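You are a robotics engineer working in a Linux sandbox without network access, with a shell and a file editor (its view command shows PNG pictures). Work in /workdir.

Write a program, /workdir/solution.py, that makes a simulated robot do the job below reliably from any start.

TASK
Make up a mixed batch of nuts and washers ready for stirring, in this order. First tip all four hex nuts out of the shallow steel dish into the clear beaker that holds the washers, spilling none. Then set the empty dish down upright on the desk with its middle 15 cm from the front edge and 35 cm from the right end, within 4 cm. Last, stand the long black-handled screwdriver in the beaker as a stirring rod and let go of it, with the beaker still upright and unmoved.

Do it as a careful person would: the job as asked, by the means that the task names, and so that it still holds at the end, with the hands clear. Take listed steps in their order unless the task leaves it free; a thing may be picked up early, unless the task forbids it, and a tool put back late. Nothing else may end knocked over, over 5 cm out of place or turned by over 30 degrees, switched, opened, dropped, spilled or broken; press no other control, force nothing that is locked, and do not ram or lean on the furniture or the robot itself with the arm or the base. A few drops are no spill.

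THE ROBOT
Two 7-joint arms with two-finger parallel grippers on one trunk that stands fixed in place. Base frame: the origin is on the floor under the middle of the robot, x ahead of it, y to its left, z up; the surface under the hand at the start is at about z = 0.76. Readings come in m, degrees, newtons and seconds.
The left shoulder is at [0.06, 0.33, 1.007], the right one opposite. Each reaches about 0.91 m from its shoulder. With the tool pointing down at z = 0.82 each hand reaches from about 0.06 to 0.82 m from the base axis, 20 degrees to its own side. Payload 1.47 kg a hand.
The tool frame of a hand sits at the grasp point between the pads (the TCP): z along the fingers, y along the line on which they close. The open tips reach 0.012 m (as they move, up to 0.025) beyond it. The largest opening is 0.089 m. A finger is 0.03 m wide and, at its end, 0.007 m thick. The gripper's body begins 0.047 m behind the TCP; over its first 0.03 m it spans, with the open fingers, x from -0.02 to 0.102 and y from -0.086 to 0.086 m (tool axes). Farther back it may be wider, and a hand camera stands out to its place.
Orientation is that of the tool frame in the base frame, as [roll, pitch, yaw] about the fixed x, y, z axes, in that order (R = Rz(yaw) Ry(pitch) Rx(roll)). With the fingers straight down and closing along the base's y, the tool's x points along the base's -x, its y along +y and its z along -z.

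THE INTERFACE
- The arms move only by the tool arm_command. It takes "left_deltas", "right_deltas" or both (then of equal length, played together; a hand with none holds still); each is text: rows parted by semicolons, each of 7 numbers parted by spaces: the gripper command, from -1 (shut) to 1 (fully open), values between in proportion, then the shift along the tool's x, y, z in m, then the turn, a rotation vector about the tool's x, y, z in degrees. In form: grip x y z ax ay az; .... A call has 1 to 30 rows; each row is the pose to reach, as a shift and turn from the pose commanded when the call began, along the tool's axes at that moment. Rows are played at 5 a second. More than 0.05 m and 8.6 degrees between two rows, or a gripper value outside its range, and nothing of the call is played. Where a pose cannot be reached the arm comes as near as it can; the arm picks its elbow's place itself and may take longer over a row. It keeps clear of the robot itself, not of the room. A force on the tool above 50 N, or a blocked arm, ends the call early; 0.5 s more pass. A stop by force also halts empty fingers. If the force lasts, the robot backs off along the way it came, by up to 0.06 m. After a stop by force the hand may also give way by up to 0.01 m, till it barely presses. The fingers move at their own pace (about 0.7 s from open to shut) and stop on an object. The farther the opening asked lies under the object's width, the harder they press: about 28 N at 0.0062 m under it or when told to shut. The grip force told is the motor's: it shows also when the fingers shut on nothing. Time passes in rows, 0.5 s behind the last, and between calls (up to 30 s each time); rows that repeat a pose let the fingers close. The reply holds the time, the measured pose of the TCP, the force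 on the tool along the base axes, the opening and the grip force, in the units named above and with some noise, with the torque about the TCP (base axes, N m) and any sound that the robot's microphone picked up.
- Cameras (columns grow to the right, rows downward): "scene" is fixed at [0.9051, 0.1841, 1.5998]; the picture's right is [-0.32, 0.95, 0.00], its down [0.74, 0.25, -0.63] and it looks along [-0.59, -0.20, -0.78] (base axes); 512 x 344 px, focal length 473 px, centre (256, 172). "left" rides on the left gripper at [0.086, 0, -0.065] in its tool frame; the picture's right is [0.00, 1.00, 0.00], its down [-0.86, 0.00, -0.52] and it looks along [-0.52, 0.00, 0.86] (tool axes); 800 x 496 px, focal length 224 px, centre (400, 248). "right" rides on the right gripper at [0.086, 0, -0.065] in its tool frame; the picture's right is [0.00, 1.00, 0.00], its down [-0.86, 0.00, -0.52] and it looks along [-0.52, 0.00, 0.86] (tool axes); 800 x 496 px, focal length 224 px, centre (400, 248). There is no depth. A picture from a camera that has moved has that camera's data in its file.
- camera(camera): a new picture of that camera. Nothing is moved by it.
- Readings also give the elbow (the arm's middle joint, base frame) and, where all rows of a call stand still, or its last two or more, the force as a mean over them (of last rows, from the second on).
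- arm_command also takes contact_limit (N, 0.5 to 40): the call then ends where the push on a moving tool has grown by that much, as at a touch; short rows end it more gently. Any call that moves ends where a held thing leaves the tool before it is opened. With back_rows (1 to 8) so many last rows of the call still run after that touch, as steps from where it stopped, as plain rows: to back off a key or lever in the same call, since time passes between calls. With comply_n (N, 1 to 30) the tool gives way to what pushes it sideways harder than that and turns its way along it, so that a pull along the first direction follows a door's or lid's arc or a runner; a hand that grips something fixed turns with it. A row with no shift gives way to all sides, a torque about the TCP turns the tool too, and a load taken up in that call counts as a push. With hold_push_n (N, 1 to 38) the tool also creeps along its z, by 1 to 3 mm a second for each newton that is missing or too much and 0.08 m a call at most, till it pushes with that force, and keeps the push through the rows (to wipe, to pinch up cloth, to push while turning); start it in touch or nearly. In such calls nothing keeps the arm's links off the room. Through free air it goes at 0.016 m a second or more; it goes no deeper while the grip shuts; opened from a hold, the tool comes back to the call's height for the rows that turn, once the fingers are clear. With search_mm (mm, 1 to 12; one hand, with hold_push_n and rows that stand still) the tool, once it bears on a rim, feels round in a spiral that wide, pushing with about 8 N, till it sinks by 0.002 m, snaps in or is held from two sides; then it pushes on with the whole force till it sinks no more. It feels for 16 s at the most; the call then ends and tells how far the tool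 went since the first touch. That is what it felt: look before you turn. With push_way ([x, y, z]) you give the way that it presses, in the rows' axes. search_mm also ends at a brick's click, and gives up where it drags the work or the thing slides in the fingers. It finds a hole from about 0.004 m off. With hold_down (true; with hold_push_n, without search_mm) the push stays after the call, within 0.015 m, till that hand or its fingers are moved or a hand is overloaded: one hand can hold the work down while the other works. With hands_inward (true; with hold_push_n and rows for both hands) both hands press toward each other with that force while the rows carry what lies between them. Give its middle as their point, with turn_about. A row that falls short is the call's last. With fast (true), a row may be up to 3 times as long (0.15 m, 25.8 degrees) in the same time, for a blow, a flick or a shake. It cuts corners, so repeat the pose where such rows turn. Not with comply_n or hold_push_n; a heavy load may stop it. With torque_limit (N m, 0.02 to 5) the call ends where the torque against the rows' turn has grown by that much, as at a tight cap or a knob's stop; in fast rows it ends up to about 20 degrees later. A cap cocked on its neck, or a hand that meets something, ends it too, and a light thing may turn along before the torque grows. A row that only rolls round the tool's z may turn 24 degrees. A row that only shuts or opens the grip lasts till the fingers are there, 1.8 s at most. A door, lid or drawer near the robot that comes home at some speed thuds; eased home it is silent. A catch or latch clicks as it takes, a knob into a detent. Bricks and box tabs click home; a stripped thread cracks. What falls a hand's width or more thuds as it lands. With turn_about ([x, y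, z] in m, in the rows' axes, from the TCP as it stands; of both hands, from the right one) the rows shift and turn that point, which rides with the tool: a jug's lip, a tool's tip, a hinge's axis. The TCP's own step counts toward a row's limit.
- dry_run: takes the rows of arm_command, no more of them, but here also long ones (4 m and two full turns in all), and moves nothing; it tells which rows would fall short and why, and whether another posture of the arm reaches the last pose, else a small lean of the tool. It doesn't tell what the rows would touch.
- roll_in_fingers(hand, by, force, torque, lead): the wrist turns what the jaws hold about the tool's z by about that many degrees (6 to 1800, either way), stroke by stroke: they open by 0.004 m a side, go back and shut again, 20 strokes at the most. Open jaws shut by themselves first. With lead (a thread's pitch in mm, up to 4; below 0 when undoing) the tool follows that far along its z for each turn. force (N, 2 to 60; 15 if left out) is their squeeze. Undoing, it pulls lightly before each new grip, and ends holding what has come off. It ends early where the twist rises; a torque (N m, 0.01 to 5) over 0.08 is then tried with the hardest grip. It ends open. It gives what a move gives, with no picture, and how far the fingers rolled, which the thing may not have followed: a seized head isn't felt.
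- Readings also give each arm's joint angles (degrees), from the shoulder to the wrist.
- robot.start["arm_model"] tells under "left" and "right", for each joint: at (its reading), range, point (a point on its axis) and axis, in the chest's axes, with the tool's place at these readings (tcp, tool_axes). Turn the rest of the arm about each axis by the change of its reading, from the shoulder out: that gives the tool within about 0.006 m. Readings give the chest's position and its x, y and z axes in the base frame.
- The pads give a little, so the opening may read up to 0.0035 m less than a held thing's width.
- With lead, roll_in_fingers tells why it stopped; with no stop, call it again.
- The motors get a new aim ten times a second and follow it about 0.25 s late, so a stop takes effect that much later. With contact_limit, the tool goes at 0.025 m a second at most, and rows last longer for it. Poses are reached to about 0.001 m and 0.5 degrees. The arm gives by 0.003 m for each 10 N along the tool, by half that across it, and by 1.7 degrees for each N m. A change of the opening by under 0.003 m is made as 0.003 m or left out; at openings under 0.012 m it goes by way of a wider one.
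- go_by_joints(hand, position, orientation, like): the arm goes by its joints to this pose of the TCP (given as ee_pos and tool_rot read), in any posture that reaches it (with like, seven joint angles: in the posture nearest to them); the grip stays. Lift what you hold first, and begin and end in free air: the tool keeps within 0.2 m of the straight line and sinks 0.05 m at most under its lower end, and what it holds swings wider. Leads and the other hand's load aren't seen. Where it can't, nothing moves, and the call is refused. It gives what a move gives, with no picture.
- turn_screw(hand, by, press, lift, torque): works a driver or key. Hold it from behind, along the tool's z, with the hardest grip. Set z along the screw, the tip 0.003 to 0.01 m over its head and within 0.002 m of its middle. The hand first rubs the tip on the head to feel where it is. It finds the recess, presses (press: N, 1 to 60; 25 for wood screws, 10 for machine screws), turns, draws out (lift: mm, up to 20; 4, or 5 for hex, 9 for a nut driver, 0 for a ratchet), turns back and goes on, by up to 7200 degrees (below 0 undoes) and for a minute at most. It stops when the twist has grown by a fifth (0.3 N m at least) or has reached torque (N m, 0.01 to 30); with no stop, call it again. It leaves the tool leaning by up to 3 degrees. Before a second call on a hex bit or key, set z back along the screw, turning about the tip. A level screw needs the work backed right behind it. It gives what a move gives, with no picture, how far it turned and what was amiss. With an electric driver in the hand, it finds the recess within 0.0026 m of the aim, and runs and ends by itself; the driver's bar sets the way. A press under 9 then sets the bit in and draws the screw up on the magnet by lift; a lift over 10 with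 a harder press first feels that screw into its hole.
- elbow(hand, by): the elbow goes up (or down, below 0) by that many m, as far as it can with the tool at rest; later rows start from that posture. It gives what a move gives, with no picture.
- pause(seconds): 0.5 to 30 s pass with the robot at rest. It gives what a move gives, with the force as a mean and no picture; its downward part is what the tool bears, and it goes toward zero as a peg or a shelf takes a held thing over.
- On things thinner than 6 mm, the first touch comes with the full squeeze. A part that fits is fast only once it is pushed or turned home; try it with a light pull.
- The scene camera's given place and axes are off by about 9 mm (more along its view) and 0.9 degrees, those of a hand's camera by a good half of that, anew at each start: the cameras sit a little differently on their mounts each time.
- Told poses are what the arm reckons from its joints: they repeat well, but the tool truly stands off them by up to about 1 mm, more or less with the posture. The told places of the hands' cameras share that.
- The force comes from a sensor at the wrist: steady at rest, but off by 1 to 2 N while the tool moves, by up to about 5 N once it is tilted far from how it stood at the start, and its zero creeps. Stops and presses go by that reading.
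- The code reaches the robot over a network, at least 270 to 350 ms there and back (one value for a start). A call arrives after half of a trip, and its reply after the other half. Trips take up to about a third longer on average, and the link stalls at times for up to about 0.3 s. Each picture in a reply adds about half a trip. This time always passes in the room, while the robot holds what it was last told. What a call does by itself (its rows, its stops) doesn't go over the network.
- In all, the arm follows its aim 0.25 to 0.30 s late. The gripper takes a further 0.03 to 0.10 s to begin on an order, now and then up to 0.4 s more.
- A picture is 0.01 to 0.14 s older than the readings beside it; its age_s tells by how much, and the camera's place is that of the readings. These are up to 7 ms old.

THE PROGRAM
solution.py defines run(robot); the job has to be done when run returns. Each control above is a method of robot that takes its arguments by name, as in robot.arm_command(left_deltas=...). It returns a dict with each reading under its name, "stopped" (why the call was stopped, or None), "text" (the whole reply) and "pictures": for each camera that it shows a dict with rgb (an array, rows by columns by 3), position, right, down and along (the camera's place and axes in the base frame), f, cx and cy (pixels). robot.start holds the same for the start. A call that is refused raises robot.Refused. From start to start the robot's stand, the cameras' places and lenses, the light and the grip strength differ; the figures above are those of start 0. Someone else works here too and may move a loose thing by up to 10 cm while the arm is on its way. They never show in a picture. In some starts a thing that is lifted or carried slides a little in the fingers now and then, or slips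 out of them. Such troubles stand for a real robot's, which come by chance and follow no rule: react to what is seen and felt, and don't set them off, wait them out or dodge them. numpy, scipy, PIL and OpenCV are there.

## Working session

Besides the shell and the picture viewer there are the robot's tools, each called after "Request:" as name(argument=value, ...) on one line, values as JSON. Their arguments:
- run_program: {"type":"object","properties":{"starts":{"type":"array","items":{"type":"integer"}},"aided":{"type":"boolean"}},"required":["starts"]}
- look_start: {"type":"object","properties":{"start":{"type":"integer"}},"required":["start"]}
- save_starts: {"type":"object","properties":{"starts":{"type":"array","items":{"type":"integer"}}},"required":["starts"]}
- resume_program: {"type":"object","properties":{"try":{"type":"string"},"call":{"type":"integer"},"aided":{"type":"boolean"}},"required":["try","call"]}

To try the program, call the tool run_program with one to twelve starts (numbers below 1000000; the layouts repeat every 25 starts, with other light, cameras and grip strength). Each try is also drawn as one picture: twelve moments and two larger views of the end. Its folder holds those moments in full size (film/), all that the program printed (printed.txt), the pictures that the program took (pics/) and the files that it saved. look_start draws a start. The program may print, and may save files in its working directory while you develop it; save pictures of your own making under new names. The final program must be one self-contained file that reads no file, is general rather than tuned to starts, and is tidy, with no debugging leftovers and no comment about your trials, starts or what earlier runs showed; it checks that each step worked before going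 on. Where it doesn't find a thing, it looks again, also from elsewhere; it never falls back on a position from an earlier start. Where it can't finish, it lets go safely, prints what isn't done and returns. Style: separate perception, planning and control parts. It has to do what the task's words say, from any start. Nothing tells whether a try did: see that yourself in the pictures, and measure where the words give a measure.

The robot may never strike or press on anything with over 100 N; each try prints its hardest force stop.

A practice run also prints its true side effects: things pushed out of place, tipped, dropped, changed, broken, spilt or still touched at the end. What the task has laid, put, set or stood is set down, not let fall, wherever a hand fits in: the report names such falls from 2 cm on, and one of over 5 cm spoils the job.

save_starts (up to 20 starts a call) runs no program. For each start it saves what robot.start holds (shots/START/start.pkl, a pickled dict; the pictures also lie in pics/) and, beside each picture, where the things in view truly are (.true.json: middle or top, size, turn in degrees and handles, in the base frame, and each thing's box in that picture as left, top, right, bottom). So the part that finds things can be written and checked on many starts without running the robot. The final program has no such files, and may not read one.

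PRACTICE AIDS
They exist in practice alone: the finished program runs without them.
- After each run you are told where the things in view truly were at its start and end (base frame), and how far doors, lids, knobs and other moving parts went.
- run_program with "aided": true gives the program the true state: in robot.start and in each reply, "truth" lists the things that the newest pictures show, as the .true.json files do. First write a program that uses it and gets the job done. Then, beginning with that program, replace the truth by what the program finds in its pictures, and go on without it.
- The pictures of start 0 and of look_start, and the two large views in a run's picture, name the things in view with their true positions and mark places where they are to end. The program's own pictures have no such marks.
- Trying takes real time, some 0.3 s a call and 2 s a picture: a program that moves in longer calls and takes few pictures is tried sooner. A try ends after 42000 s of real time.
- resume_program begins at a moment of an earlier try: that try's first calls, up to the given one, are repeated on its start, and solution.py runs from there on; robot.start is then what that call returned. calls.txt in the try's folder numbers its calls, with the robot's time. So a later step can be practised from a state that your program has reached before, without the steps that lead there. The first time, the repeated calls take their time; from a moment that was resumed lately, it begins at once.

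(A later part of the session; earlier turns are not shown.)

Request:
run_program(starts=[1,2,3,4,5,6,7,8], aided=true)

```text
start 1: the program ran to its end; ended at 107 s after 45 calls; force stops 0; side effects: none; picture: runs/005_start1/film.png
truly, at the start (base frame, m): fuse dish middle [0.59, -0.18, 0.77], turned -90.0 degrees; lab beaker middle [0.57, -0.018, 0.807], turned -90.0 degrees; nut middle [0.577, -0.167, 0.768], turned -90.0 degrees; nut middle [0.577, -0.193, 0.768], turned -90.0 degrees; nut middle [0.603, -0.167, 0.768], turned -90.0 degrees; nut middle [0.603, -0.193, 0.768], turned -90.0 degrees; desk front top [0.5, 0.2, 0.76], turned -90.0 degrees; flat screwdriver middle [0.522, 0.12, 0.769], turned -71.0 degrees
truly, at the end (base frame, m): fuse dish middle [0.52, -0.249, 0.77], turned -144.0 degrees; lab beaker middle [0.57, -0.018, 0.807], turned -90.0 degrees; nut middle [0.557, -0.005, 0.771], turned -83.0 degrees; nut middle [0.567, -0.035, 0.775], turned 110.0 degrees; nut middle [0.585, -0.035, 0.772], turned -165.0 degrees; nut middle [0.572, -0.018, 0.771], turned -143.0 degrees; desk front top [0.5, 0.2, 0.76], turned -90.0 degrees; flat screwdriver middle [0.588, -0.018, 0.85], turned -63.0 degrees; washer middle [0.561, -0.034, 0.765], turned -90.0 degrees; washer middle [0.559, -0.006, 0.765], turned -90.0 degrees; washer middle [0.582, -0.014, 0.765], turned -89.0 degrees; new sender float middle [0.74, -0.17, 0.775], turned -90.0 degrees; shop rag middle [0.708, -0.371, 0.771], its own corners [[0.735, -0.367, 0.761], [0.803, -0.424, 0.761], [0.7, -0.417, 0.771], [0.64, -0.35, 0.761]], 52% lying open; soldering iron power key middle [0.842, -0.031, 0.809], slid to -0.0 (shut 0.0, open 0.001); soldering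 iron middle [0.871, -0.03, 0.8], turned 0.0 degrees; fuse holder cap middle [0.742, 0.228, 0.821], turned -90.0 degrees
truly, parts that move: top desk pedestal drawer slides from 0 (shut) to 455 (open) mm: 0 at the start, 0 to 0 on the way, 0 at the end; soldering iron power key slides from 0 (shut) to 1 (open) mm: -0 at the start, -0 to -0 on the way, -0 at the end; tester switch turns from -10 (shut) to 10 (open) degrees: -10 at the start, -10 to -10 on the way, -10 at the end
[0.57, -0.018, 0.807] 
pre 70.2 [0.58 0.14 0.85] F [-0.2, -0.2, -0.2] gap 0.0548 [16. 36. -0. 85. 12. 76. 30.] | [0.522, 0.12, 0.769] -71.0 93 inhand [-29.692  -0.008  96.686] bk [0.57, -0.018, 0.807] 
down 74.3 [0.579 0.139 0.789] F [-0.2, -0.2, -0.3] gap 0.0548 [16. 41.  0. 87. 12. 69. 29.] | [0.522, 0.12, 0.769] -71.0 93 inhand [-49.772  -0.904  39.185] bk [0.57, -0.018, 0.807] 
shut 76.7 [0.579 0.139 0.789] F [-1.0, 0.1, 2.2] gap 0.026 [16. 41.  0. 87. 12. 69. 28.] | [0.522, 0.121, 0.769] -71.0 93 inhand [-49.461  -1.358  39.39 ] bk [0.57, -0.018, 0.807] 
tip_t [-0.139 -0.001  0.077]
lift 80.3 [0.579 0.139 0.808] F [-0.3, -0.3, -1.1] gap 0.026 [16. 39.  0. 87. 12. 71. 29.] | [0.521, 0.121, 0.788] -71.0 93 inhand [-50.336  -1.425  39.389] bk [0.57, -0.018, 0.807] 
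up 82.5 [0.579 0.139 0.929] F [-0.5, -0.1, -1.4] gap 0.026 [15. 32.  0. 78. 11. 87. 32.] | [0.521, 0.121, 0.91] -71.0 93 inhand [-50.093  -1.38   38.769] bk [0.57, -0.018, 0.807] 
over 86.4 [ 0.596 -0.016  1.042] F [-0.7, 0.4, 0.2] gap 0.026 [ 47.  12.  -4. 105. -61.  45.  92.] | [0.596, -0.015, 0.979] -65.0 165 inhand [-49.676  -1.179  39.234] bk [0.57, -0.018, 0.807] 
over 86.4 [ 0.596 -0.016  1.042] F [-0.7, 0.4, 0.2] gap 0.026 [ 47.  12.  -4. 105. -61.  45.  92.] | [0.596, -0.015, 0.979] -65.0 165 inhand [-49.676  -1.179  39.234] bk [0.57, -0.018, 0.807] 
in 91.3 [ 0.589 -0.018  0.953] F [-0.7, 0.2, 0.2] gap 0.026 [ 45.  18.  -4. 108. -60.  39.  95.] | [0.582, -0.018, 0.89] -66.0 159 inhand [-49.461  -0.635  39.144] bk [0.57, -0.018, 0.807] 
STOP stopped in row 20 (left hand): the force on the tool changed by as much as was asked; the commanded pose now lies on the row's line, as far along as the tool got
touch 96.1 [ 0.588 -0.018  0.918] F [-0.7, 0.6, 0.7] gap 0.026 [ 47.  21.  -8. 109. -62.  35. 100.] | [0.581, -0.018, 0.855] -66.0 158 inhand [-49.603  -1.238  39.502] bk [0.57, -0.018, 0.807] 
tipz 0.7653955628144387
lean 97.8 [ 0.599 -0.017  0.916] F [-0.6, 0.3, 0.0] gap 0.026 [ 44.  22.  -6. 107. -54.  35.  91.] | [0.586, -0.018, 0.854] -66.0 154 inhand [-50.37   -0.84   38.659] bk [0.57, -0.018, 0.807] 
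open 101.8 [ 0.599 -0.016  0.916] F [-0.6, 0.4, 0.5] gap 0.0349 [ 44.  22.  -6. 107. -54.  35.  91.] | [0.588, -0.018, 0.85] -63.0 151 inhand [-51.325  -0.26   42.859] bk [0.57, -0.018, 0.807] 
away 105.9 [ 0.546 -0.025  0.977] F [-0.8, 0.6, 0.9] gap 0.0695 [ 47.  12.  -3. 111. -50.  43.  89.] | [0.588, -0.018, 0.85] -63.0 151 inhand [-51.006   0.207 123.443] bk [0.57, -0.018, 0.807]

start 2: the program ran to its end; ended at 104 s after 45 calls; force stops 0; side effects: none; picture: runs/005_start2/film.png
truly, at the start (base frame, m): fuse dish middle [0.59, -0.08, 0.77], turned -90.0 degrees; lab beaker middle [0.57, 0.082, 0.807], turned -90.0 degrees; nut middle [0.577, -0.067, 0.768], turned -90.0 degrees; nut middle [0.577, -0.093, 0.768], turned -90.0 degrees; nut middle [0.603, -0.067, 0.768], turned -90.0 degrees; nut middle [0.603, -0.093, 0.768], turned -90.0 degrees; desk front top [0.5, 0.3, 0.76], turned -90.0 degrees; flat screwdriver middle [0.522, 0.22, 0.769], turned -71.0 degrees
truly, at the end (base frame, m): fuse dish middle [0.52, -0.15, 0.77], turned -135.0 degrees; lab beaker middle [0.57, 0.082, 0.807], turned -90.0 degrees; nut middle [0.562, 0.074, 0.771], turned -22.0 degrees; nut middle [0.576, 0.061, 0.77], turned -102.0 degrees; nut middle [0.589, 0.072, 0.772], turned 156.0 degrees; desk front top [0.5, 0.3, 0.76], turned -90.0 degrees; flat screwdriver middle [0.587, 0.087, 0.85], turned -61.0 degrees; washer middle [0.561, 0.069, 0.765], turned -95.0 degrees; washer middle [0.56, 0.096, 0.765], turned -87.0 degrees; washer middle [0.583, 0.091, 0.765], turned -100.0 degrees; new sender float middle [0.74, -0.07, 0.775], turned -90.0 degrees; shop rag middle [0.708, -0.271, 0.771], its own corners [[0.736, -0.266,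 0.761], [0.803, -0.323, 0.761], [0.7, -0.317, 0.771], [0.64, -0.25, 0.761]], 52% lying open; soldering iron power key middle [0.842, 0.07, 0.809], slid to -0.0 (shut 0.0, open 0.001); soldering iron middle [0.871, 0.07, 0.8], turned 0.0 degrees; fuse holder cap middle [0.742, 0.328, 0.821], turned -90.0 degrees; large hose clamp middle [0.825, -0.105, 0.769], turned -70.0 degrees
truly, parts that move: top desk pedestal drawer slides from 0 (shut) to 455 (open) mm: 0 at the start, 0 to 0 on the way, 0 at the end; soldering iron power key slides from 0 (shut) to 1 (open) mm: -0 at the start, -0 to -0 on the way, -0 at the end; tester switch turns from -10 (shut) to 10 (open) degrees: -10 at the start, -10 to -10 on the way, -10 at the end; keyboard tray slides from 0 (shut) to 280 (open) mm: 0 at the start, 0 to 0 on the way, 0 at the end
] bk [0.57, 0.082, 0.807] 
pre 67.6 [0.579 0.24  0.848] F [-0.2, 0.3, 0.4] gap 0.0547 [ 16.  33. -12.  91.  15.  76.  18.] | [0.522, 0.22, 0.769] -71.0 93 inhand [-29.457   0.072  94.472] bk [0.57, 0.082, 0.807] 
down 71.5 [0.579 0.24  0.789] F [-0.1, -0.2, 0.3] gap 0.0547 [ 15.  38. -11.  93.  16.  69.  16.] | [0.522, 0.22, 0.769] -71.0 93 inhand [-49.728   0.48   39.809] bk [0.57, 0.082, 0.807] 
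shut 73.1 [0.579 0.24  0.79 ] F [-0.1, -0.1, 0.2] gap 0.0259 [ 15.  38. -11.  93.  16.  69.  16.] | [0.522, 0.22, 0.769] -70.0 93 inhand [-49.9     0.604  40.184] bk [0.57, 0.082, 0.807] 
tip_t [-0.139  0.001  0.078]
lift 76.8 [0.579 0.24  0.81 ] F [-0.1, 0.1, -0.1] gap 0.0259 [ 15.  36. -11.  92.  15.  71.  17.] | [0.522, 0.22, 0.789] -70.0 93 inhand [-49.839   0.004  40.056] bk [0.57, 0.082, 0.807] 
up 79.0 [0.579 0.241 0.93 ] F [0.0, 0.1, -0.4] gap 0.0259 [ 15.  28. -12.  84.  13.  87.  20.] | [0.522, 0.221, 0.909] -70.0 93 inhand [-49.688   0.258  40.108] bk [0.57, 0.082, 0.807] 
over 82.9 [0.594 0.088 1.044] F [1.2, 1.4, -1.2] gap 0.0259 [ 41.   2.  -6. 116. -63.  45.  95.] | [0.594, 0.088, 0.98] -57.0 165 inhand [-49.793  -0.258  39.406] bk [0.57, 0.082, 0.807] 
over 82.9 [0.594 0.088 1.044] F [1.2, 1.4, -1.2] gap 0.0259 [ 41.   2.  -6. 116. -63.  45.  95.] | [0.594, 0.088, 0.98] -57.0 165 inhand [-49.793  -0.258  39.406] bk [0.57, 0.082, 0.807] 
in 87.8 [0.588 0.086 0.954] F [0.9, 1.0, -1.0] gap 0.0259 [ 38.   9.  -6. 119. -62.  38.  98.] | [0.581, 0.084, 0.89] -57.0 158 inhand [-50.615  -0.057  39.773] bk [0.57, 0.082, 0.807] 
STOP stopped in row 20 (left hand): the force on the tool changed by as much as was asked; the commanded pose now lies on the row's line, as far along as the tool got
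touch 92.6 [0.587 0.087 0.918] F [1.1, 1.1, -0.9] gap 0.0259 [ 38.  12.  -6. 120. -66.  36. 104.] | [0.58, 0.085, 0.855] -57.0 158 inhand [-49.959  -0.07   39.316] bk [0.57, 0.082, 0.807] 
tipz 0.7647658391916442
lean 94.3 [0.597 0.089 0.917] F [0.8, 1.0, -1.0] gap 0.0259 [ 36.  14.  -6. 118. -60.  34.  97.] | [0.586, 0.086, 0.854] -58.0 154 inhand [-50.51   -0.566  39.484] bk [0.57, 0.082, 0.807] 
open 98.5 [0.597 0.09  0.916] F [0.8, 1.0, -0.5] gap 0.0348 [ 36.  14.  -6. 118. -60.  34.  97.] | [0.587, 0.087, 0.85] -61.0 152 inhand [-51.842  -0.97   42.971] bk [0.57, 0.082, 0.807] 
away 102.6 [0.547 0.073 0.977] F [0.6, 1.0, -0.4] gap 0.0701 [ 39.   3.  -2. 122. -53.  43.  93.] | [0.587, 0.087, 0.85] -61.0 152 inhand [-52.083  -0.809 123.691] bk [0.57, 0.082, 0.807]

start 3: the program ran to its end; ended at 106 s after 45 calls; force stops 0; side effects: none; picture: runs/005_start3/film.png
truly, at the start (base frame, m): fuse dish middle [0.59, -0.13, 0.77], turned -90.0 degrees; lab beaker middle [0.57, 0.032, 0.807], turned -90.0 degrees; nut middle [0.577, -0.117, 0.768], turned -90.0 degrees; nut middle [0.577, -0.143, 0.768], turned -90.0 degrees; nut middle [0.603, -0.117, 0.768], turned -90.0 degrees; nut middle [0.603, -0.143, 0.768], turned -90.0 degrees; desk front top [0.5, 0.25, 0.76], turned -90.0 degrees; flat screwdriver middle [0.522, 0.17, 0.769], turned -71.0 degrees
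truly, at the end (base frame, m): fuse dish middle [0.522, -0.202, 0.77], turned -145.0 degrees; lab beaker middle [0.57, 0.031, 0.807], turned -90.0 degrees; nut middle [0.568, 0.031, 0.771], turned -93.0 degrees; nut middle [0.563, 0.014, 0.771], turned 83.0 degrees; nut middle [0.585, 0.034, 0.773], turned -117.0 degrees; nut middle [0.585, 0.017, 0.77], turned 125.0 degrees; desk front top [0.5, 0.25, 0.76], turned -90.0 degrees; flat screwdriver middle [0.588, 0.033, 0.85], turned -63.0 degrees; washer middle [0.56, 0.014, 0.765], turned -76.0 degrees; washer middle [0.559, 0.045, 0.765], turned -92.0 degrees; new sender float middle [0.74, -0.12, 0.775], turned -90.0 degrees; shop rag middle [0.708, -0.321, 0.771], its own corners [[0.735, -0.317, 0.761], [0.803, -0.374, 0.761], [0.7, -0.367, 0.771], [0.64, -0.3, 0.761]], 52% lying open; soldering iron power key middle [0.842, 0.019, 0.809], slid to -0.0 (shut 0.0, open 0.001); soldering iron middle [0.871, 0.02, 0.8], turned 0.0 degrees; fuse holder cap middle [0.742, 0.278, 0.821], turned -90.0 degrees; large hose clamp middle [0.825, -0.155, 0.769], turned -70.0 degrees
truly, parts that move: top desk pedestal drawer slides from 0 (shut) to 455 (open) mm: 0 at the start, 0 to 0 on the way, 0 at the end; soldering iron power key slides from 0 (shut) to 1 (open) mm: -0 at the start, -0 to -0 on the way, -0 at the end; tester switch turns from -10 (shut) to 10 (open) degrees: -10 at the start, -10 to -10 on the way, -10 at the end
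 inhand [ -0.579  40.733 126.985] bk [0.57, 0.031, 0.807] 
pre 68.5 [0.581 0.19  0.85 ] F [0.0, 0.3, -0.6] gap 0.0547 [13. 34. -2. 88. 11. 76. 25.] | [0.522, 0.17, 0.769] -71.0 93 inhand [-31.078   0.257  97.27 ] bk [0.57, 0.031, 0.807] 
down 73.4 [0.579 0.189 0.789] F [-0.3, 0.4, -0.6] gap 0.0547 [12. 39. -2. 91. 12. 69. 24.] | [0.522, 0.17, 0.769] -71.0 93 inhand [-49.376  -0.55   39.156] bk [0.57, 0.031, 0.807] 
shut 75.0 [0.578 0.189 0.789] F [0.4, 0.7, -0.1] gap 0.026 [13. 38. -2. 91. 12. 68. 24.] | [0.521, 0.171, 0.769] -71.0 93 inhand [-49.337  -1.645  39.245] bk [0.57, 0.031, 0.807] 
tip_t [-0.139 -0.002  0.077]
lift 78.6 [0.578 0.189 0.808] F [-0.3, 0.2, -1.3] gap 0.026 [13. 37. -2. 91. 12. 70. 25.] | [0.522, 0.171, 0.788] -71.0 93 inhand [-48.767  -1.353  39.25 ] bk [0.57, 0.031, 0.807] 
up 81.0 [0.578 0.19  0.929] F [-0.2, 0.3, -1.5] gap 0.026 [12. 29. -2. 82. 10. 86. 27.] | [0.521, 0.172, 0.909] -71.0 93 inhand [-49.145  -1.738  38.751] bk [0.57, 0.031, 0.807] 
over 85.0 [0.595 0.032 1.043] F [-1.1, 1.4, -0.6] gap 0.026 [ 40.   8.  -1. 110. -63.  46.  94.] | [0.596, 0.034, 0.98] -62.0 165 inhand [-48.656  -1.89   39.568] bk [0.57, 0.031, 0.807] 
over 85.0 [0.595 0.032 1.043] F [-1.1, 1.4, -0.6] gap 0.026 [ 40.   8.  -1. 110. -63.  46.  94.] | [0.596, 0.034, 0.98] -62.0 165 inhand [-48.656  -1.89   39.568] bk [0.57, 0.031, 0.807] 
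in 89.8 [0.589 0.032 0.953] F [-0.9, 1.0, -0.8] gap 0.026 [ 38.  13.  -1. 114. -62.  39.  98.] | [0.582, 0.031, 0.891] -62.0 159 inhand [-49.138  -1.121  39.069] bk [0.57, 0.031, 0.807] 
STOP stopped in row 20 (left hand): the force on the tool changed by as much as was asked; the commanded pose now lies on the row's line, as far along as the tool got
touch 94.6 [0.589 0.032 0.917] F [-0.7, 0.9, 0.1] gap 0.026 [ 39.  17.  -2. 115. -66.  37. 103.] | [0.581, 0.031, 0.855] -62.0 158 inhand [-49.583  -1.448  38.517] bk [0.57, 0.031, 0.807] 
tipz 0.7648713687530218
lean 96.5 [0.599 0.034 0.915] F [-1.3, 0.9, -1.1] gap 0.026 [ 36.  18.  -0. 112. -59.  36.  95.] | [0.587, 0.033, 0.853] -63.0 154 inhand [-49.091  -1.569  39.246] bk [0.57, 0.031, 0.807] 
open 100.5 [0.598 0.034 0.915] F [-1.4, 0.8, -0.5] gap 0.0348 [ 36.  18.  -0. 112. -59.  36.  95.] | [0.588, 0.033, 0.85] -63.0 152 inhand [-50.558  -1.088  42.316] bk [0.57, 0.031, 0.807] 
away 104.8 [0.548 0.021 0.976] F [-1.0, 1.1, -0.1] gap 0.0695 [ 38.   8.   3. 116. -52.  44.  91.] | [0.588, 0.033, 0.85] -63.0 152 inhand [-50.285  -1.797 123.016] bk [0.57, 0.031, 0.807]

start 4: the program ran to its end; ended at 108 s after 45 calls; force stops 0; side effects: none; picture: runs/005_start4/film.png
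truly, at the start (base frame, m): fuse dish middle [0.54, -0.13, 0.77], turned -90.0 degrees; lab beaker middle [0.52, 0.032, 0.807], turned -90.0 degrees; nut middle [0.527, -0.117, 0.768], turned -90.0 degrees; nut middle [0.527, -0.143, 0.768], turned -90.0 degrees; nut middle [0.553, -0.117, 0.768], turned -90.0 degrees; nut middle [0.553, -0.143, 0.768], turned -90.0 degrees; desk front top [0.45, 0.25, 0.76], turned -90.0 degrees; flat screwdriver middle [0.472, 0.17, 0.769], turned -71.0 degrees
truly, at the end (base frame, m): fuse dish middle [0.471, -0.2, 0.77], turned -136.0 degrees; lab beaker middle [0.52, 0.031, 0.807], turned -90.0 degrees; nut middle [0.539, 0.041, 0.77], turned -178.0 degrees; nut middle [0.524, 0.013, 0.776], turned -17.0 degrees; nut middle [0.525, 0.053, 0.773], turned -29.0 degrees; nut middle [0.522, 0.014, 0.768], turned -104.0 degrees; desk front top [0.45, 0.25, 0.76], turned -90.0 degrees; flat screwdriver middle [0.539, 0.033, 0.852], turned -64.0 degrees; washer middle [0.503, 0.021, 0.765], turned -89.0 degrees; washer middle [0.51, 0.043, 0.765], turned -89.0 degrees; washer middle [0.536, 0.029, 0.765], turned -90.0 degrees; new sender float middle [0.69, -0.12, 0.775], turned -90.0 degrees; shop rag middle [0.658, -0.321, 0.771], its own corners [[0.686, -0.316, 0.761], [0.753, -0.373, 0.761], [0.65, -0.367, 0.771], [0.59, -0.3, 0.761]], 52% lying open; soldering iron power key middle [0.792, 0.02, 0.809], slid to -0.0 (shut 0.0, open 0.001); soldering iron middle [0.821, 0.02, 0.8], turned 0.0 degrees; fuse holder cap middle [0.692, 0.278, 0.821], turned -90.0 degrees
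truly, parts that move: soldering iron power key slides from 0 (shut) to 1 (open) mm: -0 at the start, -0 to -0 on the way, -0 at the end; tester switch turns from -10 (shut) to 10 (open) degrees: -10 at the start, -10 to -10 on the way, -10 at the end
 118.347] bk [0.52, 0.031, 0.807] 
pre 70.0 [0.529 0.19  0.848] F [0.3, 0.3, -1.2] gap 0.0548 [ 12.  25.   0. 103.  11.  70.  26.] | [0.472, 0.17, 0.769] -71.0 93 inhand [-29.347   0.169  95.082] bk [0.52, 0.031, 0.807] 
down 73.9 [0.529 0.19  0.79 ] F [0.1, -0.1, -0.7] gap 0.0548 [ 12.  30.   0. 106.  11.  62.  24.] | [0.472, 0.17, 0.769] -71.0 93 inhand [-49.952   0.684  39.873] bk [0.52, 0.031, 0.807] 
shut 75.7 [0.529 0.19  0.79 ] F [-0.3, 0.0, -0.7] gap 0.026 [ 12.  30.   0. 105.  11.  62.  24.] | [0.472, 0.17, 0.769] -70.0 93 inhand [-49.689   0.775  40.315] bk [0.52, 0.031, 0.807] 
tip_t [-0.139  0.001  0.078]
lift 79.5 [0.529 0.19  0.81 ] F [-0.5, 0.5, -1.2] gap 0.026 [ 12.  28.   0. 105.  11.  65.  25.] | [0.472, 0.17, 0.789] -70.0 93 inhand [-49.994   0.278  40.106] bk [0.52, 0.031, 0.807] 
up 81.9 [0.529 0.19  0.93 ] F [-0.3, 0.1, -1.4] gap 0.026 [12. 19.  0. 97. 10. 81. 28.] | [0.472, 0.171, 0.909] -70.0 93 inhand [-49.295  -0.139  40.173] bk [0.52, 0.031, 0.807] 
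over 85.9 [0.545 0.035 1.043] F [0.5, -0.4, -0.8] gap 0.026 [ 29.  -1.  14. 120. -64.  45.  95.] | [0.546, 0.035, 0.979] -64.0 165 inhand [-49.599   0.432  40.624] bk [0.52, 0.031, 0.807] 
over 85.9 [0.545 0.035 1.043] F [0.5, -0.4, -0.8] gap 0.026 [ 29.  -1.  14. 120. -64.  45.  95.] | [0.546, 0.035, 0.979] -64.0 165 inhand [-49.599   0.432  40.624] bk [0.52, 0.031, 0.807] 
in 91.2 [0.538 0.034 0.954] F [0.3, -0.2, -0.9] gap 0.026 [ 28.   6.  13. 124. -66.  40. 102.] | [0.532, 0.032, 0.89] -64.0 159 inhand [-49.957   0.882  40.334] bk [0.52, 0.031, 0.807] 
STOP stopped in row 19 (left hand): the force on the tool changed by as much as was asked; the commanded pose now lies on the row's line, as far along as the tool got
touch 95.8 [0.538 0.033 0.921] F [0.1, -0.3, 0.1] gap 0.026 [ 28.   9.  13. 124. -71.  38. 107.] | [0.531, 0.032, 0.857] -64.0 158 inhand [-50.497  -0.047  39.995] bk [0.52, 0.031, 0.807] 
tipz 0.7675572271633899
lean 97.7 [0.548 0.036 0.919] F [0.0, 0.2, -0.5] gap 0.026 [ 26.  10.  13. 122. -64.  36. 100.] | [0.537, 0.033, 0.856] -65.0 154 inhand [-49.83    0.221  40.055] bk [0.52, 0.031, 0.807] 
open 102.0 [0.548 0.036 0.919] F [0.2, 0.0, 0.1] gap 0.0348 [ 26.  10.  13. 122. -64.  36. 100.] | [0.539, 0.033, 0.852] -64.0 151 inhand [-50.931   0.807  44.108] bk [0.52, 0.031, 0.807] 
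away 106.4 [0.497 0.025 0.98 ] F [0.2, 0.1, -0.2] gap 0.07 [ 28.  -1.  16. 126. -52.  43.  92.] | [0.539, 0.033, 0.852] -64.0 151 inhand [-50.633   0.009 125.387] bk [0.52, 0.031, 0.807]

start 5: the program ran to its end; ended at 106 s after 45 calls; force stops 0; side effects: none; picture: runs/005_start5/film.png
truly, at the start (base frame, m): fuse dish middle [0.59, -0.18, 0.77], turned -90.0 degrees; lab beaker middle [0.57, -0.018, 0.807], turned -90.0 degrees; nut middle [0.577, -0.167, 0.768], turned -90.0 degrees; nut middle [0.577, -0.193, 0.768], turned -90.0 degrees; nut middle [0.603, -0.167, 0.768], turned -90.0 degrees; nut middle [0.603, -0.193, 0.768], turned -90.0 degrees; desk front top [0.5, 0.2, 0.76], turned -90.0 degrees; flat screwdriver middle [0.522, 0.12, 0.769], turned -71.0 degrees
truly, at the end (base frame, m): fuse dish middle [0.521, -0.249, 0.77], turned -143.0 degrees; lab beaker middle [0.57, -0.018, 0.807], turned -90.0 degrees; nut middle [0.577, -0.036, 0.769], turned 145.0 degrees; nut middle [0.561, -0.042, 0.775], turned -27.0 degrees; nut middle [0.586, -0.005, 0.771], turned 143.0 degrees; nut middle [0.591, -0.023, 0.77], turned -87.0 degrees; desk front top [0.5, 0.2, 0.76], turned -90.0 degrees; flat screwdriver middle [0.588, -0.018, 0.85], turned -63.0 degrees; washer middle [0.557, -0.033, 0.765], turned -90.0 degrees; washer middle [0.561, -0.007, 0.765], turned -89.0 degrees; washer middle [0.584, -0.01, 0.765], turned -83.0 degrees; new sender float middle [0.74, -0.17, 0.775], turned -90.0 degrees; shop rag middle [0.708, -0.371, 0.771], its own corners [[0.735, -0.367, 0.761], [0.803, -0.424, 0.761], [0.7, -0.417, 0.771], [0.64, -0.35, 0.761]], 52% lying open; soldering iron power key middle [0.842, -0.031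, 0.809], slid to -0.0 (shut 0.0, open 0.001); soldering iron middle [0.871, -0.03, 0.8], turned 0.0 degrees; fuse holder cap middle [0.742, 0.228, 0.821], turned -90.0 degrees
truly, parts that move: top desk pedestal drawer slides from 0 (shut) to 455 (open) mm: 0 at the start, 0 to 0 on the way, 0 at the end; soldering iron power key slides from 0 (shut) to 1 (open) mm: -0 at the start, -0 to -0 on the way, -0 at the end; tester switch turns from -10 (shut) to 10 (open) degrees: -10 at the start, -10 to -10 on the way, -10 at the end
bk [0.57, -0.018, 0.807] 
pre 69.5 [0.579 0.139 0.848] F [-0.3, 0.0, -0.2] gap 0.0548 [20. 36. -6. 85. 16. 77. 28.] | [0.522, 0.12, 0.769] -71.0 93 inhand [-28.626  -0.948  94.604] bk [0.57, -0.018, 0.807] 
down 73.4 [0.579 0.14  0.79 ] F [0.1, -0.1, -0.1] gap 0.0548 [20. 41. -6. 87. 16. 70. 26.] | [0.522, 0.12, 0.769] -71.0 93 inhand [-49.701   0.004  40.331] bk [0.57, -0.018, 0.807] 
shut 74.9 [0.579 0.14  0.79 ] F [0.0, 0.2, 0.0] gap 0.026 [20. 41. -6. 87. 16. 70. 26.] | [0.522, 0.12, 0.769] -70.0 93 inhand [-49.765  -0.217  40.348] bk [0.57, -0.018, 0.807] 
tip_t [-0.139 -0.     0.078]
lift 78.7 [0.579 0.14  0.809] F [0.0, 0.0, -1.1] gap 0.026 [20. 39. -6. 87. 16. 72. 27.] | [0.522, 0.121, 0.789] -70.0 93 inhand [-49.666  -0.847  39.674] bk [0.57, -0.018, 0.807] 
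up 81.1 [0.579 0.139 0.93 ] F [0.0, 0.0, -0.7] gap 0.026 [20. 32. -6. 78. 14. 87. 30.] | [0.522, 0.12, 0.909] -70.0 93 inhand [-49.656  -0.439  40.734] bk [0.57, -0.018, 0.807] 
over 85.0 [ 0.594 -0.015  1.042] F [0.4, -0.2, -1.1] gap 0.026 [ 52.  12. -11. 106. -60.  44.  91.] | [0.595, -0.015, 0.978] -65.0 165 inhand [-49.67   -0.318  40.537] bk [0.57, -0.018, 0.807] 
over 85.0 [ 0.594 -0.015  1.042] F [0.4, -0.2, -1.1] gap 0.026 [ 52.  12. -11. 106. -60.  44.  91.] | [0.595, -0.015, 0.978] -65.0 165 inhand [-49.67   -0.318  40.537] bk [0.57, -0.018, 0.807] 
in 89.7 [ 0.588 -0.017  0.953] F [0.6, 0.2, -0.9] gap 0.026 [ 50.  18. -10. 109. -58.  37.  94.] | [0.581, -0.017, 0.89] -66.0 158 inhand [-49.402  -0.845  39.958] bk [0.57, -0.018, 0.807] 
STOP stopped in row 20 (left hand): the force on the tool changed by as much as was asked; the commanded pose now lies on the row's line, as far along as the tool got
touch 94.7 [ 0.589 -0.016  0.918] F [0.5, 0.0, -0.2] gap 0.026 [ 50.  21. -11. 110. -61.  35.  99.] | [0.581, -0.017, 0.855] -66.0 158 inhand [-50.05   -0.803  39.47 ] bk [0.57, -0.018, 0.807] 
tipz 0.7647937302892991
lean 96.5 [ 0.598 -0.016  0.916] F [0.4, 0.0, -1.0] gap 0.026 [ 46.  22.  -8. 107. -53.  35.  90.] | [0.586, -0.018, 0.854] -66.0 154 inhand [-49.698   0.238  39.164] bk [0.57, -0.018, 0.807] 
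open 100.8 [ 0.598 -0.015  0.916] F [0.5, -0.1, -0.6] gap 0.0348 [ 46.  22.  -8. 107. -53.  35.  90.] | [0.588, -0.018, 0.85] -63.0 151 inhand [-50.783   1.003  43.504] bk [0.57, -0.018, 0.807] 
away 104.8 [ 0.546 -0.025  0.977] F [0.5, -0.2, -0.9] gap 0.07 [ 50.  12.  -5. 111. -50.  43.  88.] | [0.588, -0.018, 0.85] -63.0 151 inhand [-50.795   0.323 123.66 ] bk [0.57, -0.018, 0.807]

start 6: the program ran to its end; ended at 103 s after 45 calls; force stops 0; side effects: none; picture: runs/005_start6/film.png
truly, at the start (base frame, m): fuse dish middle [0.59, -0.08, 0.77], turned -90.0 degrees; lab beaker middle [0.57, 0.082, 0.807], turned -90.0 degrees; nut middle [0.577, -0.067, 0.768], turned -90.0 degrees; nut middle [0.577, -0.093, 0.768], turned -90.0 degrees; nut middle [0.603, -0.067, 0.768], turned -90.0 degrees; nut middle [0.603, -0.093, 0.768], turned -90.0 degrees; desk front top [0.5, 0.3, 0.76], turned -90.0 degrees; flat screwdriver middle [0.522, 0.22, 0.769], turned -71.0 degrees
truly, at the end (base frame, m): fuse dish middle [0.52, -0.149, 0.77], turned -139.0 degrees; lab beaker middle [0.57, 0.081, 0.807], turned -90.0 degrees; nut middle [0.566, 0.06, 0.775], turned 27.0 degrees; nut middle [0.561, 0.078, 0.771], turned -118.0 degrees; nut middle [0.571, 0.095, 0.771], turned 156.0 degrees; nut middle [0.58, 0.071, 0.772], turned -74.0 degrees; desk front top [0.5, 0.3, 0.76], turned -90.0 degrees; flat screwdriver middle [0.588, 0.084, 0.85], turned -61.0 degrees; washer middle [0.564, 0.07, 0.765], turned -92.0 degrees; washer middle [0.56, 0.095, 0.765], turned -88.0 degrees; washer middle [0.583, 0.092, 0.765], turned -91.0 degrees; new sender float middle [0.74, -0.07, 0.775], turned -90.0 degrees; shop rag middle [0.708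, -0.271, 0.771], its own corners [[0.735, -0.267, 0.761], [0.803, -0.324, 0.761], [0.7, -0.317, 0.771], [0.64, -0.25, 0.761]], 52% lying open; soldering iron power key middle [0.842, 0.069, 0.809], slid to -0.0 (shut 0.0, open 0.001); soldering iron middle [0.871, 0.07, 0.8], turned 0.0 degrees; fuse holder cap middle [0.742, 0.328, 0.821], turned -90.0 degrees
truly, parts that move: top desk pedestal drawer slides from 0 (shut) to 455 (open) mm: 0 at the start, 0 to 0 on the way, 0 at the end; soldering iron power key slides from 0 (shut) to 1 (open) mm: -0 at the start, -0 to -0 on the way, -0 at the end; tester switch turns from -10 (shut) to 10 (open) degrees: -10 at the start, -10 to -10 on the way, -10 at the end
118.001] bk [0.57, 0.081, 0.807] 
pre 67.4 [0.579 0.24  0.848] F [0.3, -0.3, 0.1] gap 0.0547 [ 18.  33. -15.  91.  16.  76.  16.] | [0.522, 0.22, 0.769] -71.0 93 inhand [-29.539   0.128  94.923] bk [0.57, 0.081, 0.807] 
down 71.2 [0.579 0.239 0.789] F [0.2, -0.2, -0.1] gap 0.0547 [ 17.  38. -14.  93.  18.  69.  15.] | [0.522, 0.22, 0.769] -71.0 93 inhand [-50.063  -0.326  38.967] bk [0.57, 0.081, 0.807] 
shut 72.8 [0.58  0.239 0.789] F [0.6, -0.3, 0.1] gap 0.026 [ 17.  38. -14.  92.  18.  70.  15.] | [0.522, 0.22, 0.769] -71.0 93 inhand [-50.118  -0.585  40.171] bk [0.57, 0.081, 0.807] 
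tip_t [-0.139 -0.001  0.078]
lift 76.4 [0.579 0.24  0.809] F [0.3, -0.4, -0.7] gap 0.026 [ 17.  36. -14.  92.  17.  72.  16.] | [0.521, 0.22, 0.788] -71.0 93 inhand [-50.503  -0.592  40.852] bk [0.57, 0.081, 0.807] 
up 78.7 [0.58  0.239 0.93 ] F [0.2, -0.1, -0.9] gap 0.026 [ 17.  29. -14.  83.  14.  88.  19.] | [0.522, 0.22, 0.909] -71.0 93 inhand [-50.071  -0.712  40.374] bk [0.57, 0.081, 0.807] 
over 82.5 [0.593 0.085 1.043] F [-0.3, 0.6, -0.7] gap 0.026 [ 44.   2.  -8. 116. -63.  45.  95.] | [0.593, 0.086, 0.979] -57.0 166 inhand [-50.365  -1.439  40.133] bk [0.57, 0.081, 0.807] 
over 82.5 [0.593 0.085 1.043] F [-0.3, 0.6, -0.7] gap 0.026 [ 44.   2.  -8. 116. -63.  45.  95.] | [0.593, 0.086, 0.979] -57.0 166 inhand [-50.365  -1.439  40.133] bk [0.57, 0.081, 0.807] 
in 87.2 [0.588 0.084 0.954] F [0.0, 0.3, -0.1] gap 0.026 [ 41.   9.  -8. 120. -62.  38.  99.] | [0.581, 0.082, 0.89] -57.0 159 inhand [-50.417  -1.034  40.066] bk [0.57, 0.081, 0.807] 
STOP stopped in row 20 (left hand): the force on the tool changed by as much as was asked; the commanded pose now lies on the row's line, as far along as the tool got
touch 92.0 [0.587 0.085 0.919] F [0.2, 0.4, 0.5] gap 0.026 [ 41.  13.  -9. 120. -66.  36. 104.] | [0.58, 0.084, 0.855] -57.0 158 inhand [-50.352  -0.866  40.165] bk [0.57, 0.081, 0.807] 
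tipz 0.7652469977734224
lean 93.8 [0.598 0.086 0.916] F [-0.1, 0.3, -0.6] gap 0.026 [ 39.  14.  -8. 118. -58.  34.  96.] | [0.586, 0.083, 0.853] -58.0 154 inhand [-50.783  -0.878  39.725] bk [0.57, 0.081, 0.807] 
open 97.8 [0.598 0.087 0.917] F [0.0, 0.2, 0.3] gap 0.0348 [ 39.  14.  -8. 118. -58.  34.  96.] | [0.588, 0.084, 0.85] -61.0 152 inhand [-51.271  -0.837  43.805] bk [0.57, 0.081, 0.807] 
away 101.7 [0.549 0.069 0.977] F [0.1, 0.3, 0.1] gap 0.0695 [ 42.   3.  -5. 122. -53.  43.  92.] | [0.588, 0.084, 0.85] -61.0 152 inhand [-51.79   -2.21  123.508] bk [0.57, 0.081, 0.807]

start 7: the program ran to its end; ended at 102 s after 45 calls; force stops 0; side effects: none; picture: runs/005_start7/film.png
truly, at the start (base frame, m): fuse dish middle [0.59, -0.13, 0.77], turned -90.0 degrees; lab beaker middle [0.57, 0.032, 0.807], turned -90.0 degrees; nut middle [0.577, -0.117, 0.768], turned -90.0 degrees; nut middle [0.577, -0.143, 0.768], turned -90.0 degrees; nut middle [0.603, -0.117, 0.768], turned -90.0 degrees; nut middle [0.603, -0.143, 0.768], turned -90.0 degrees; desk front top [0.5, 0.25, 0.76], turned -90.0 degrees; flat screwdriver middle [0.522, 0.17, 0.769], turned -71.0 degrees
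truly, at the end (base frame, m): fuse dish middle [0.521, -0.199, 0.77], turned -142.0 degrees; lab beaker middle [0.57, 0.031, 0.807], turned -90.0 degrees; nut middle [0.561, 0.019, 0.773], turned 176.0 degrees; nut middle [0.585, 0.016, 0.77], turned -38.0 degrees; nut middle [0.576, 0.04, 0.773], turned -79.0 degrees; desk front top [0.5, 0.25, 0.76], turned -90.0 degrees; flat screwdriver middle [0.588, 0.033, 0.85], turned -62.0 degrees; washer middle [0.561, 0.019, 0.765], turned -91.0 degrees; washer middle [0.558, 0.044, 0.765], turned -92.0 degrees; new sender float middle [0.74, -0.12, 0.775], turned -90.0 degrees; shop rag middle [0.708, -0.321, 0.771], its own corners [[0.735, -0.317, 0.761], [0.803, -0.374, 0.761], [0.7, -0.367, 0.771], [0.64, -0.3, 0.761]], 52% lying open; soldering iron power key middle [0.842, 0.019, 0.809], slid to -0.0 (shut 0.0, open 0.001); soldering iron middle [0.871, 0.02, 0.8], turned 0.0 degrees; fuse holder cap middle [0.742, 0.278, 0.821], turned -90.0 degrees; large hose clamp middle [0.825, -0.155, 0.769], turned -70.0 degrees; solder dispenser middle [0.87, -0.061, 0.768], turned -10.0 degrees
truly, parts that move: top desk pedestal drawer slides from 0 (shut) to 455 (open) mm: 0 at the start, 0 to 0 on the way, 0 at the end; soldering iron power key slides from 0 (shut) to 1 (open) mm: -0 at the start, -0 to -0 on the way, -0 at the end; tester switch turns from -10 (shut) to 10 (open) degrees: -10 at the start, -10 to -10 on the way, -10 at the end
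 0 inhand [  1.297  41.537 118.24 ] bk [0.57, 0.031, 0.807] 
pre 67.2 [0.58  0.19  0.849] F [-0.5, 0.3, -0.5] gap 0.0547 [18. 34. -8. 89. 15. 76. 23.] | [0.522, 0.17, 0.769] -71.0 93 inhand [-30.575   0.161  95.823] bk [0.57, 0.031, 0.807] 
down 71.1 [0.579 0.189 0.79 ] F [-0.3, 0.2, 0.2] gap 0.0547 [17. 39. -8. 91. 16. 69. 21.] | [0.522, 0.17, 0.769] -71.0 93 inhand [-49.782  -0.594  40.027] bk [0.57, 0.031, 0.807] 
shut 72.7 [0.579 0.19  0.79 ] F [-0.3, 0.3, 0.1] gap 0.0259 [17. 39. -8. 90. 16. 70. 22.] | [0.522, 0.171, 0.769] -71.0 93 inhand [-48.755  -1.286  40.533] bk [0.57, 0.031, 0.807] 
tip_t [-0.138 -0.002  0.079]
lift 76.3 [0.579 0.189 0.81 ] F [-0.6, 0.2, -0.5] gap 0.0259 [17. 37. -8. 90. 15. 72. 23.] | [0.521, 0.171, 0.789] -71.0 93 inhand [-49.468  -1.952  40.584] bk [0.57, 0.031, 0.807] 
up 78.5 [0.579 0.189 0.931] F [-0.7, 0.0, -0.6] gap 0.0259 [17. 30. -8. 81. 13. 87. 26.] | [0.522, 0.171, 0.91] -71.0 93 inhand [-49.185  -1.538  40.268] bk [0.57, 0.031, 0.807] 
over 82.4 [0.592 0.033 1.041] F [0.8, -0.2, 0.1] gap 0.0259 [ 46.   7.  -7. 111. -62.  45.  94.] | [0.593, 0.035, 0.977] -62.0 165 inhand [-49.855  -1.9    40.802] bk [0.57, 0.031, 0.807] 
over 82.4 [0.592 0.033 1.041] F [0.8, -0.2, 0.1] gap 0.0259 [ 46.   7.  -7. 111. -62.  45.  94.] | [0.593, 0.035, 0.977] -62.0 165 inhand [-49.855  -1.9    40.802] bk [0.57, 0.031, 0.807] 
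in 87.0 [0.587 0.031 0.954] F [0.7, -0.2, 0.3] gap 0.0259 [ 44.  13.  -6. 114. -61.  38.  97.] | [0.581, 0.031, 0.89] -62.0 159 inhand [-49.426  -1.261  40.343] bk [0.57, 0.031, 0.807] 
STOP stopped in row 20 (left hand): the force on the tool changed by as much as was asked; the commanded pose now lies on the row's line, as far along as the tool got
touch 91.7 [0.587 0.031 0.918] F [0.9, -0.1, 0.8] gap 0.0259 [ 44.  17.  -7. 115. -64.  36. 102.] | [0.58, 0.031, 0.855] -62.0 158 inhand [-49.316  -1.652  40.072] bk [0.57, 0.031, 0.807] 
tipz 0.7650955175166406
lean 93.6 [0.597 0.034 0.916] F [0.7, 0.0, 0.0] gap 0.0259 [ 41.  18.  -6. 113. -57.  34.  94.] | [0.586, 0.033, 0.853] -62.0 154 inhand [-49.622  -1.591  40.205] bk [0.57, 0.031, 0.807] 
open 97.5 [0.597 0.035 0.916] F [0.8, 0.0, 0.6] gap 0.0347 [ 41.  18.  -6. 113. -57.  34.  94.] | [0.588, 0.033, 0.85] -62.0 152 inhand [-50.297  -0.919  43.859] bk [0.57, 0.031, 0.807] 
away 101.0 [0.546 0.02  0.976] F [0.8, -0.1, 0.6] gap 0.0701 [ 44.   7.  -2. 117. -52.  43.  91.] | [0.588, 0.033, 0.85] -62.0 152 inhand [-49.422  -1.921 124.119] bk [0.57, 0.031, 0.807]

start 8: the program ran to its end; ended at 102 s after 45 calls; force stops 0; side effects: none; picture: runs/005_start8/film.png
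truly, at the start (base frame, m): fuse dish middle [0.54, -0.13, 0.77], turned -90.0 degrees; lab beaker middle [0.52, 0.032, 0.807], turned -90.0 degrees; nut middle [0.527, -0.117, 0.768], turned -90.0 degrees; nut middle [0.527, -0.143, 0.768], turned -90.0 degrees; nut middle [0.553, -0.117, 0.768], turned -90.0 degrees; nut middle [0.553, -0.143, 0.768], turned -90.0 degrees; desk front top [0.45, 0.25, 0.76], turned -90.0 degrees; flat screwdriver middle [0.472, 0.17, 0.769], turned -71.0 degrees
truly, at the end (base frame, m): fuse dish middle [0.47, -0.202, 0.77], turned -135.0 degrees; lab beaker middle [0.521, 0.031, 0.807], turned -90.0 degrees; nut middle [0.53, 0.016, 0.768], turned 35.0 degrees; nut middle [0.506, 0.015, 0.771], turned -11.0 degrees; nut middle [0.521, 0.047, 0.771], turned 141.0 degrees; desk front top [0.45, 0.25, 0.76], turned -90.0 degrees; flat screwdriver middle [0.538, 0.034, 0.85], turned -63.0 degrees; washer middle [0.506, 0.019, 0.765], turned -93.0 degrees; washer middle [0.508, 0.043, 0.765], turned -90.0 degrees; washer middle [0.531, 0.045, 0.765], turned -90.0 degrees; new sender float middle [0.69, -0.12, 0.775], turned -90.0 degrees; shop rag middle [0.658, -0.321, 0.771], its own corners [[0.685, -0.317, 0.761], [0.753, -0.374, 0.761], [0.65, -0.367, 0.771], [0.59, -0.3, 0.761]], 52% lying open; soldering iron power key middle [0.792, 0.019, 0.809], slid to -0.0 (shut 0.0, open 0.001); soldering iron middle [0.821, 0.02, 0.8], turned 0.0 degrees; fuse holder cap middle [0.692, 0.278, 0.821], turned -90.0 degrees; large hose clamp middle [0.775, -0.155, 0.769], turned -70.0 degrees
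truly, parts that move: top desk pedestal drawer slides from 0 (shut) to 455 (open) mm: 0 at the start, 0 to 0 on the way, 0 at the end; soldering iron power key slides from 0 (shut) to 1 (open) mm: -0 at the start, -0 to -0 on the way, -0 at the end; tester switch turns from -10 (shut) to 10 (open) degrees: -10 at the start, -10 to -10 on the way, -10 at the end
[0.521, 0.031, 0.807] 
pre 67.5 [0.529 0.19  0.847] F [0.0, 0.0, -0.4] gap 0.0547 [ 23.  25. -13. 103.  16.  71.  22.] | [0.472, 0.17, 0.769] -71.0 93 inhand [-29.729   0.491  94.257] bk [0.521, 0.031, 0.807] 
down 71.4 [0.53 0.19 0.79] F [-0.2, 0.0, 0.2] gap 0.0547 [ 23.  31. -12. 105.  18.  64.  20.] | [0.472, 0.17, 0.769] -71.0 93 inhand [-50.162  -0.168  40.818] bk [0.521, 0.031, 0.807] 
shut 73.0 [0.53 0.19 0.79] F [-0.3, 0.1, 0.2] gap 0.0259 [ 23.  31. -12. 105.  18.  64.  20.] | [0.472, 0.17, 0.769] -70.0 93 inhand [-50.124  -0.074  41.017] bk [0.521, 0.031, 0.807] 
tip_t [-0.14  -0.     0.079]
lift 76.6 [0.53 0.19 0.81] F [0.0, 0.0, -0.5] gap 0.0259 [ 23.  29. -12. 104.  17.  66.  21.] | [0.472, 0.17, 0.789] -70.0 93 inhand [-50.326  -0.266  41.196] bk [0.521, 0.031, 0.807] 
up 78.6 [0.529 0.19  0.929] F [-0.1, -0.2, -0.7] gap 0.0259 [ 23.  20. -13.  97.  14.  82.  25.] | [0.471, 0.17, 0.908] -70.0 94 inhand [-50.732  -0.4    41.017] bk [0.521, 0.031, 0.807] 
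over 82.6 [0.544 0.033 1.044] F [0.0, 0.6, -1.5] gap 0.0259 [ 42.  -1.   1. 120. -64.  46.  96.] | [0.546, 0.034, 0.978] -63.0 166 inhand [-51.242  -0.705  42.117] bk [0.521, 0.031, 0.807] 
over 82.6 [0.544 0.033 1.044] F [0.0, 0.6, -1.5] gap 0.0259 [ 42.  -1.   1. 120. -64.  46.  96.] | [0.546, 0.034, 0.978] -63.0 166 inhand [-51.242  -0.705  42.117] bk [0.521, 0.031, 0.807] 
in 87.2 [0.539 0.033 0.955] F [0.2, 0.1, -1.2] gap 0.0259 [ 40.   6.   1. 123. -64.  39. 100.] | [0.532, 0.032, 0.889] -64.0 158 inhand [-51.138  -0.756  41.632] bk [0.521, 0.031, 0.807] 
STOP stopped in row 18 (left hand): the force on the tool changed by as much as was asked; the commanded pose now lies on the row's line, as far along as the tool got
touch 91.6 [0.539 0.033 0.923] F [0.7, 0.3, -0.1] gap 0.0259 [ 40.   9.   1. 124. -68.  37. 105.] | [0.532, 0.032, 0.857] -64.0 158 inhand [-51.444  -0.604  42.074] bk [0.521, 0.031, 0.807] 
tipz 0.768955877687872
lean 93.2 [0.549 0.035 0.92 ] F [0.3, 0.1, -1.2] gap 0.0259 [ 38.  10.   1. 122. -61.  35.  98.] | [0.538, 0.034, 0.855] -64.0 154 inhand [-51.431  -1.022  42.056] bk [0.521, 0.031, 0.807] 
open 97.2 [0.549 0.035 0.921] F [0.3, 0.4, -0.4] gap 0.0349 [ 38.  10.   1. 122. -62.  35.  98.] | [0.538, 0.034, 0.85] -63.0 152 inhand [-54.686  -1.072  46.117] bk [0.521, 0.031, 0.807] 
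away 101.2 [0.497 0.024 0.981] F [0.7, 0.2, -0.6] gap 0.0698 [ 40.  -1.   4. 125. -53.  44.  93.] | [0.538, 0.034, 0.85] -63.0 152 inhand [-54.289  -1.184 126.05 ] bk [0.521, 0.031, 0.807]
```

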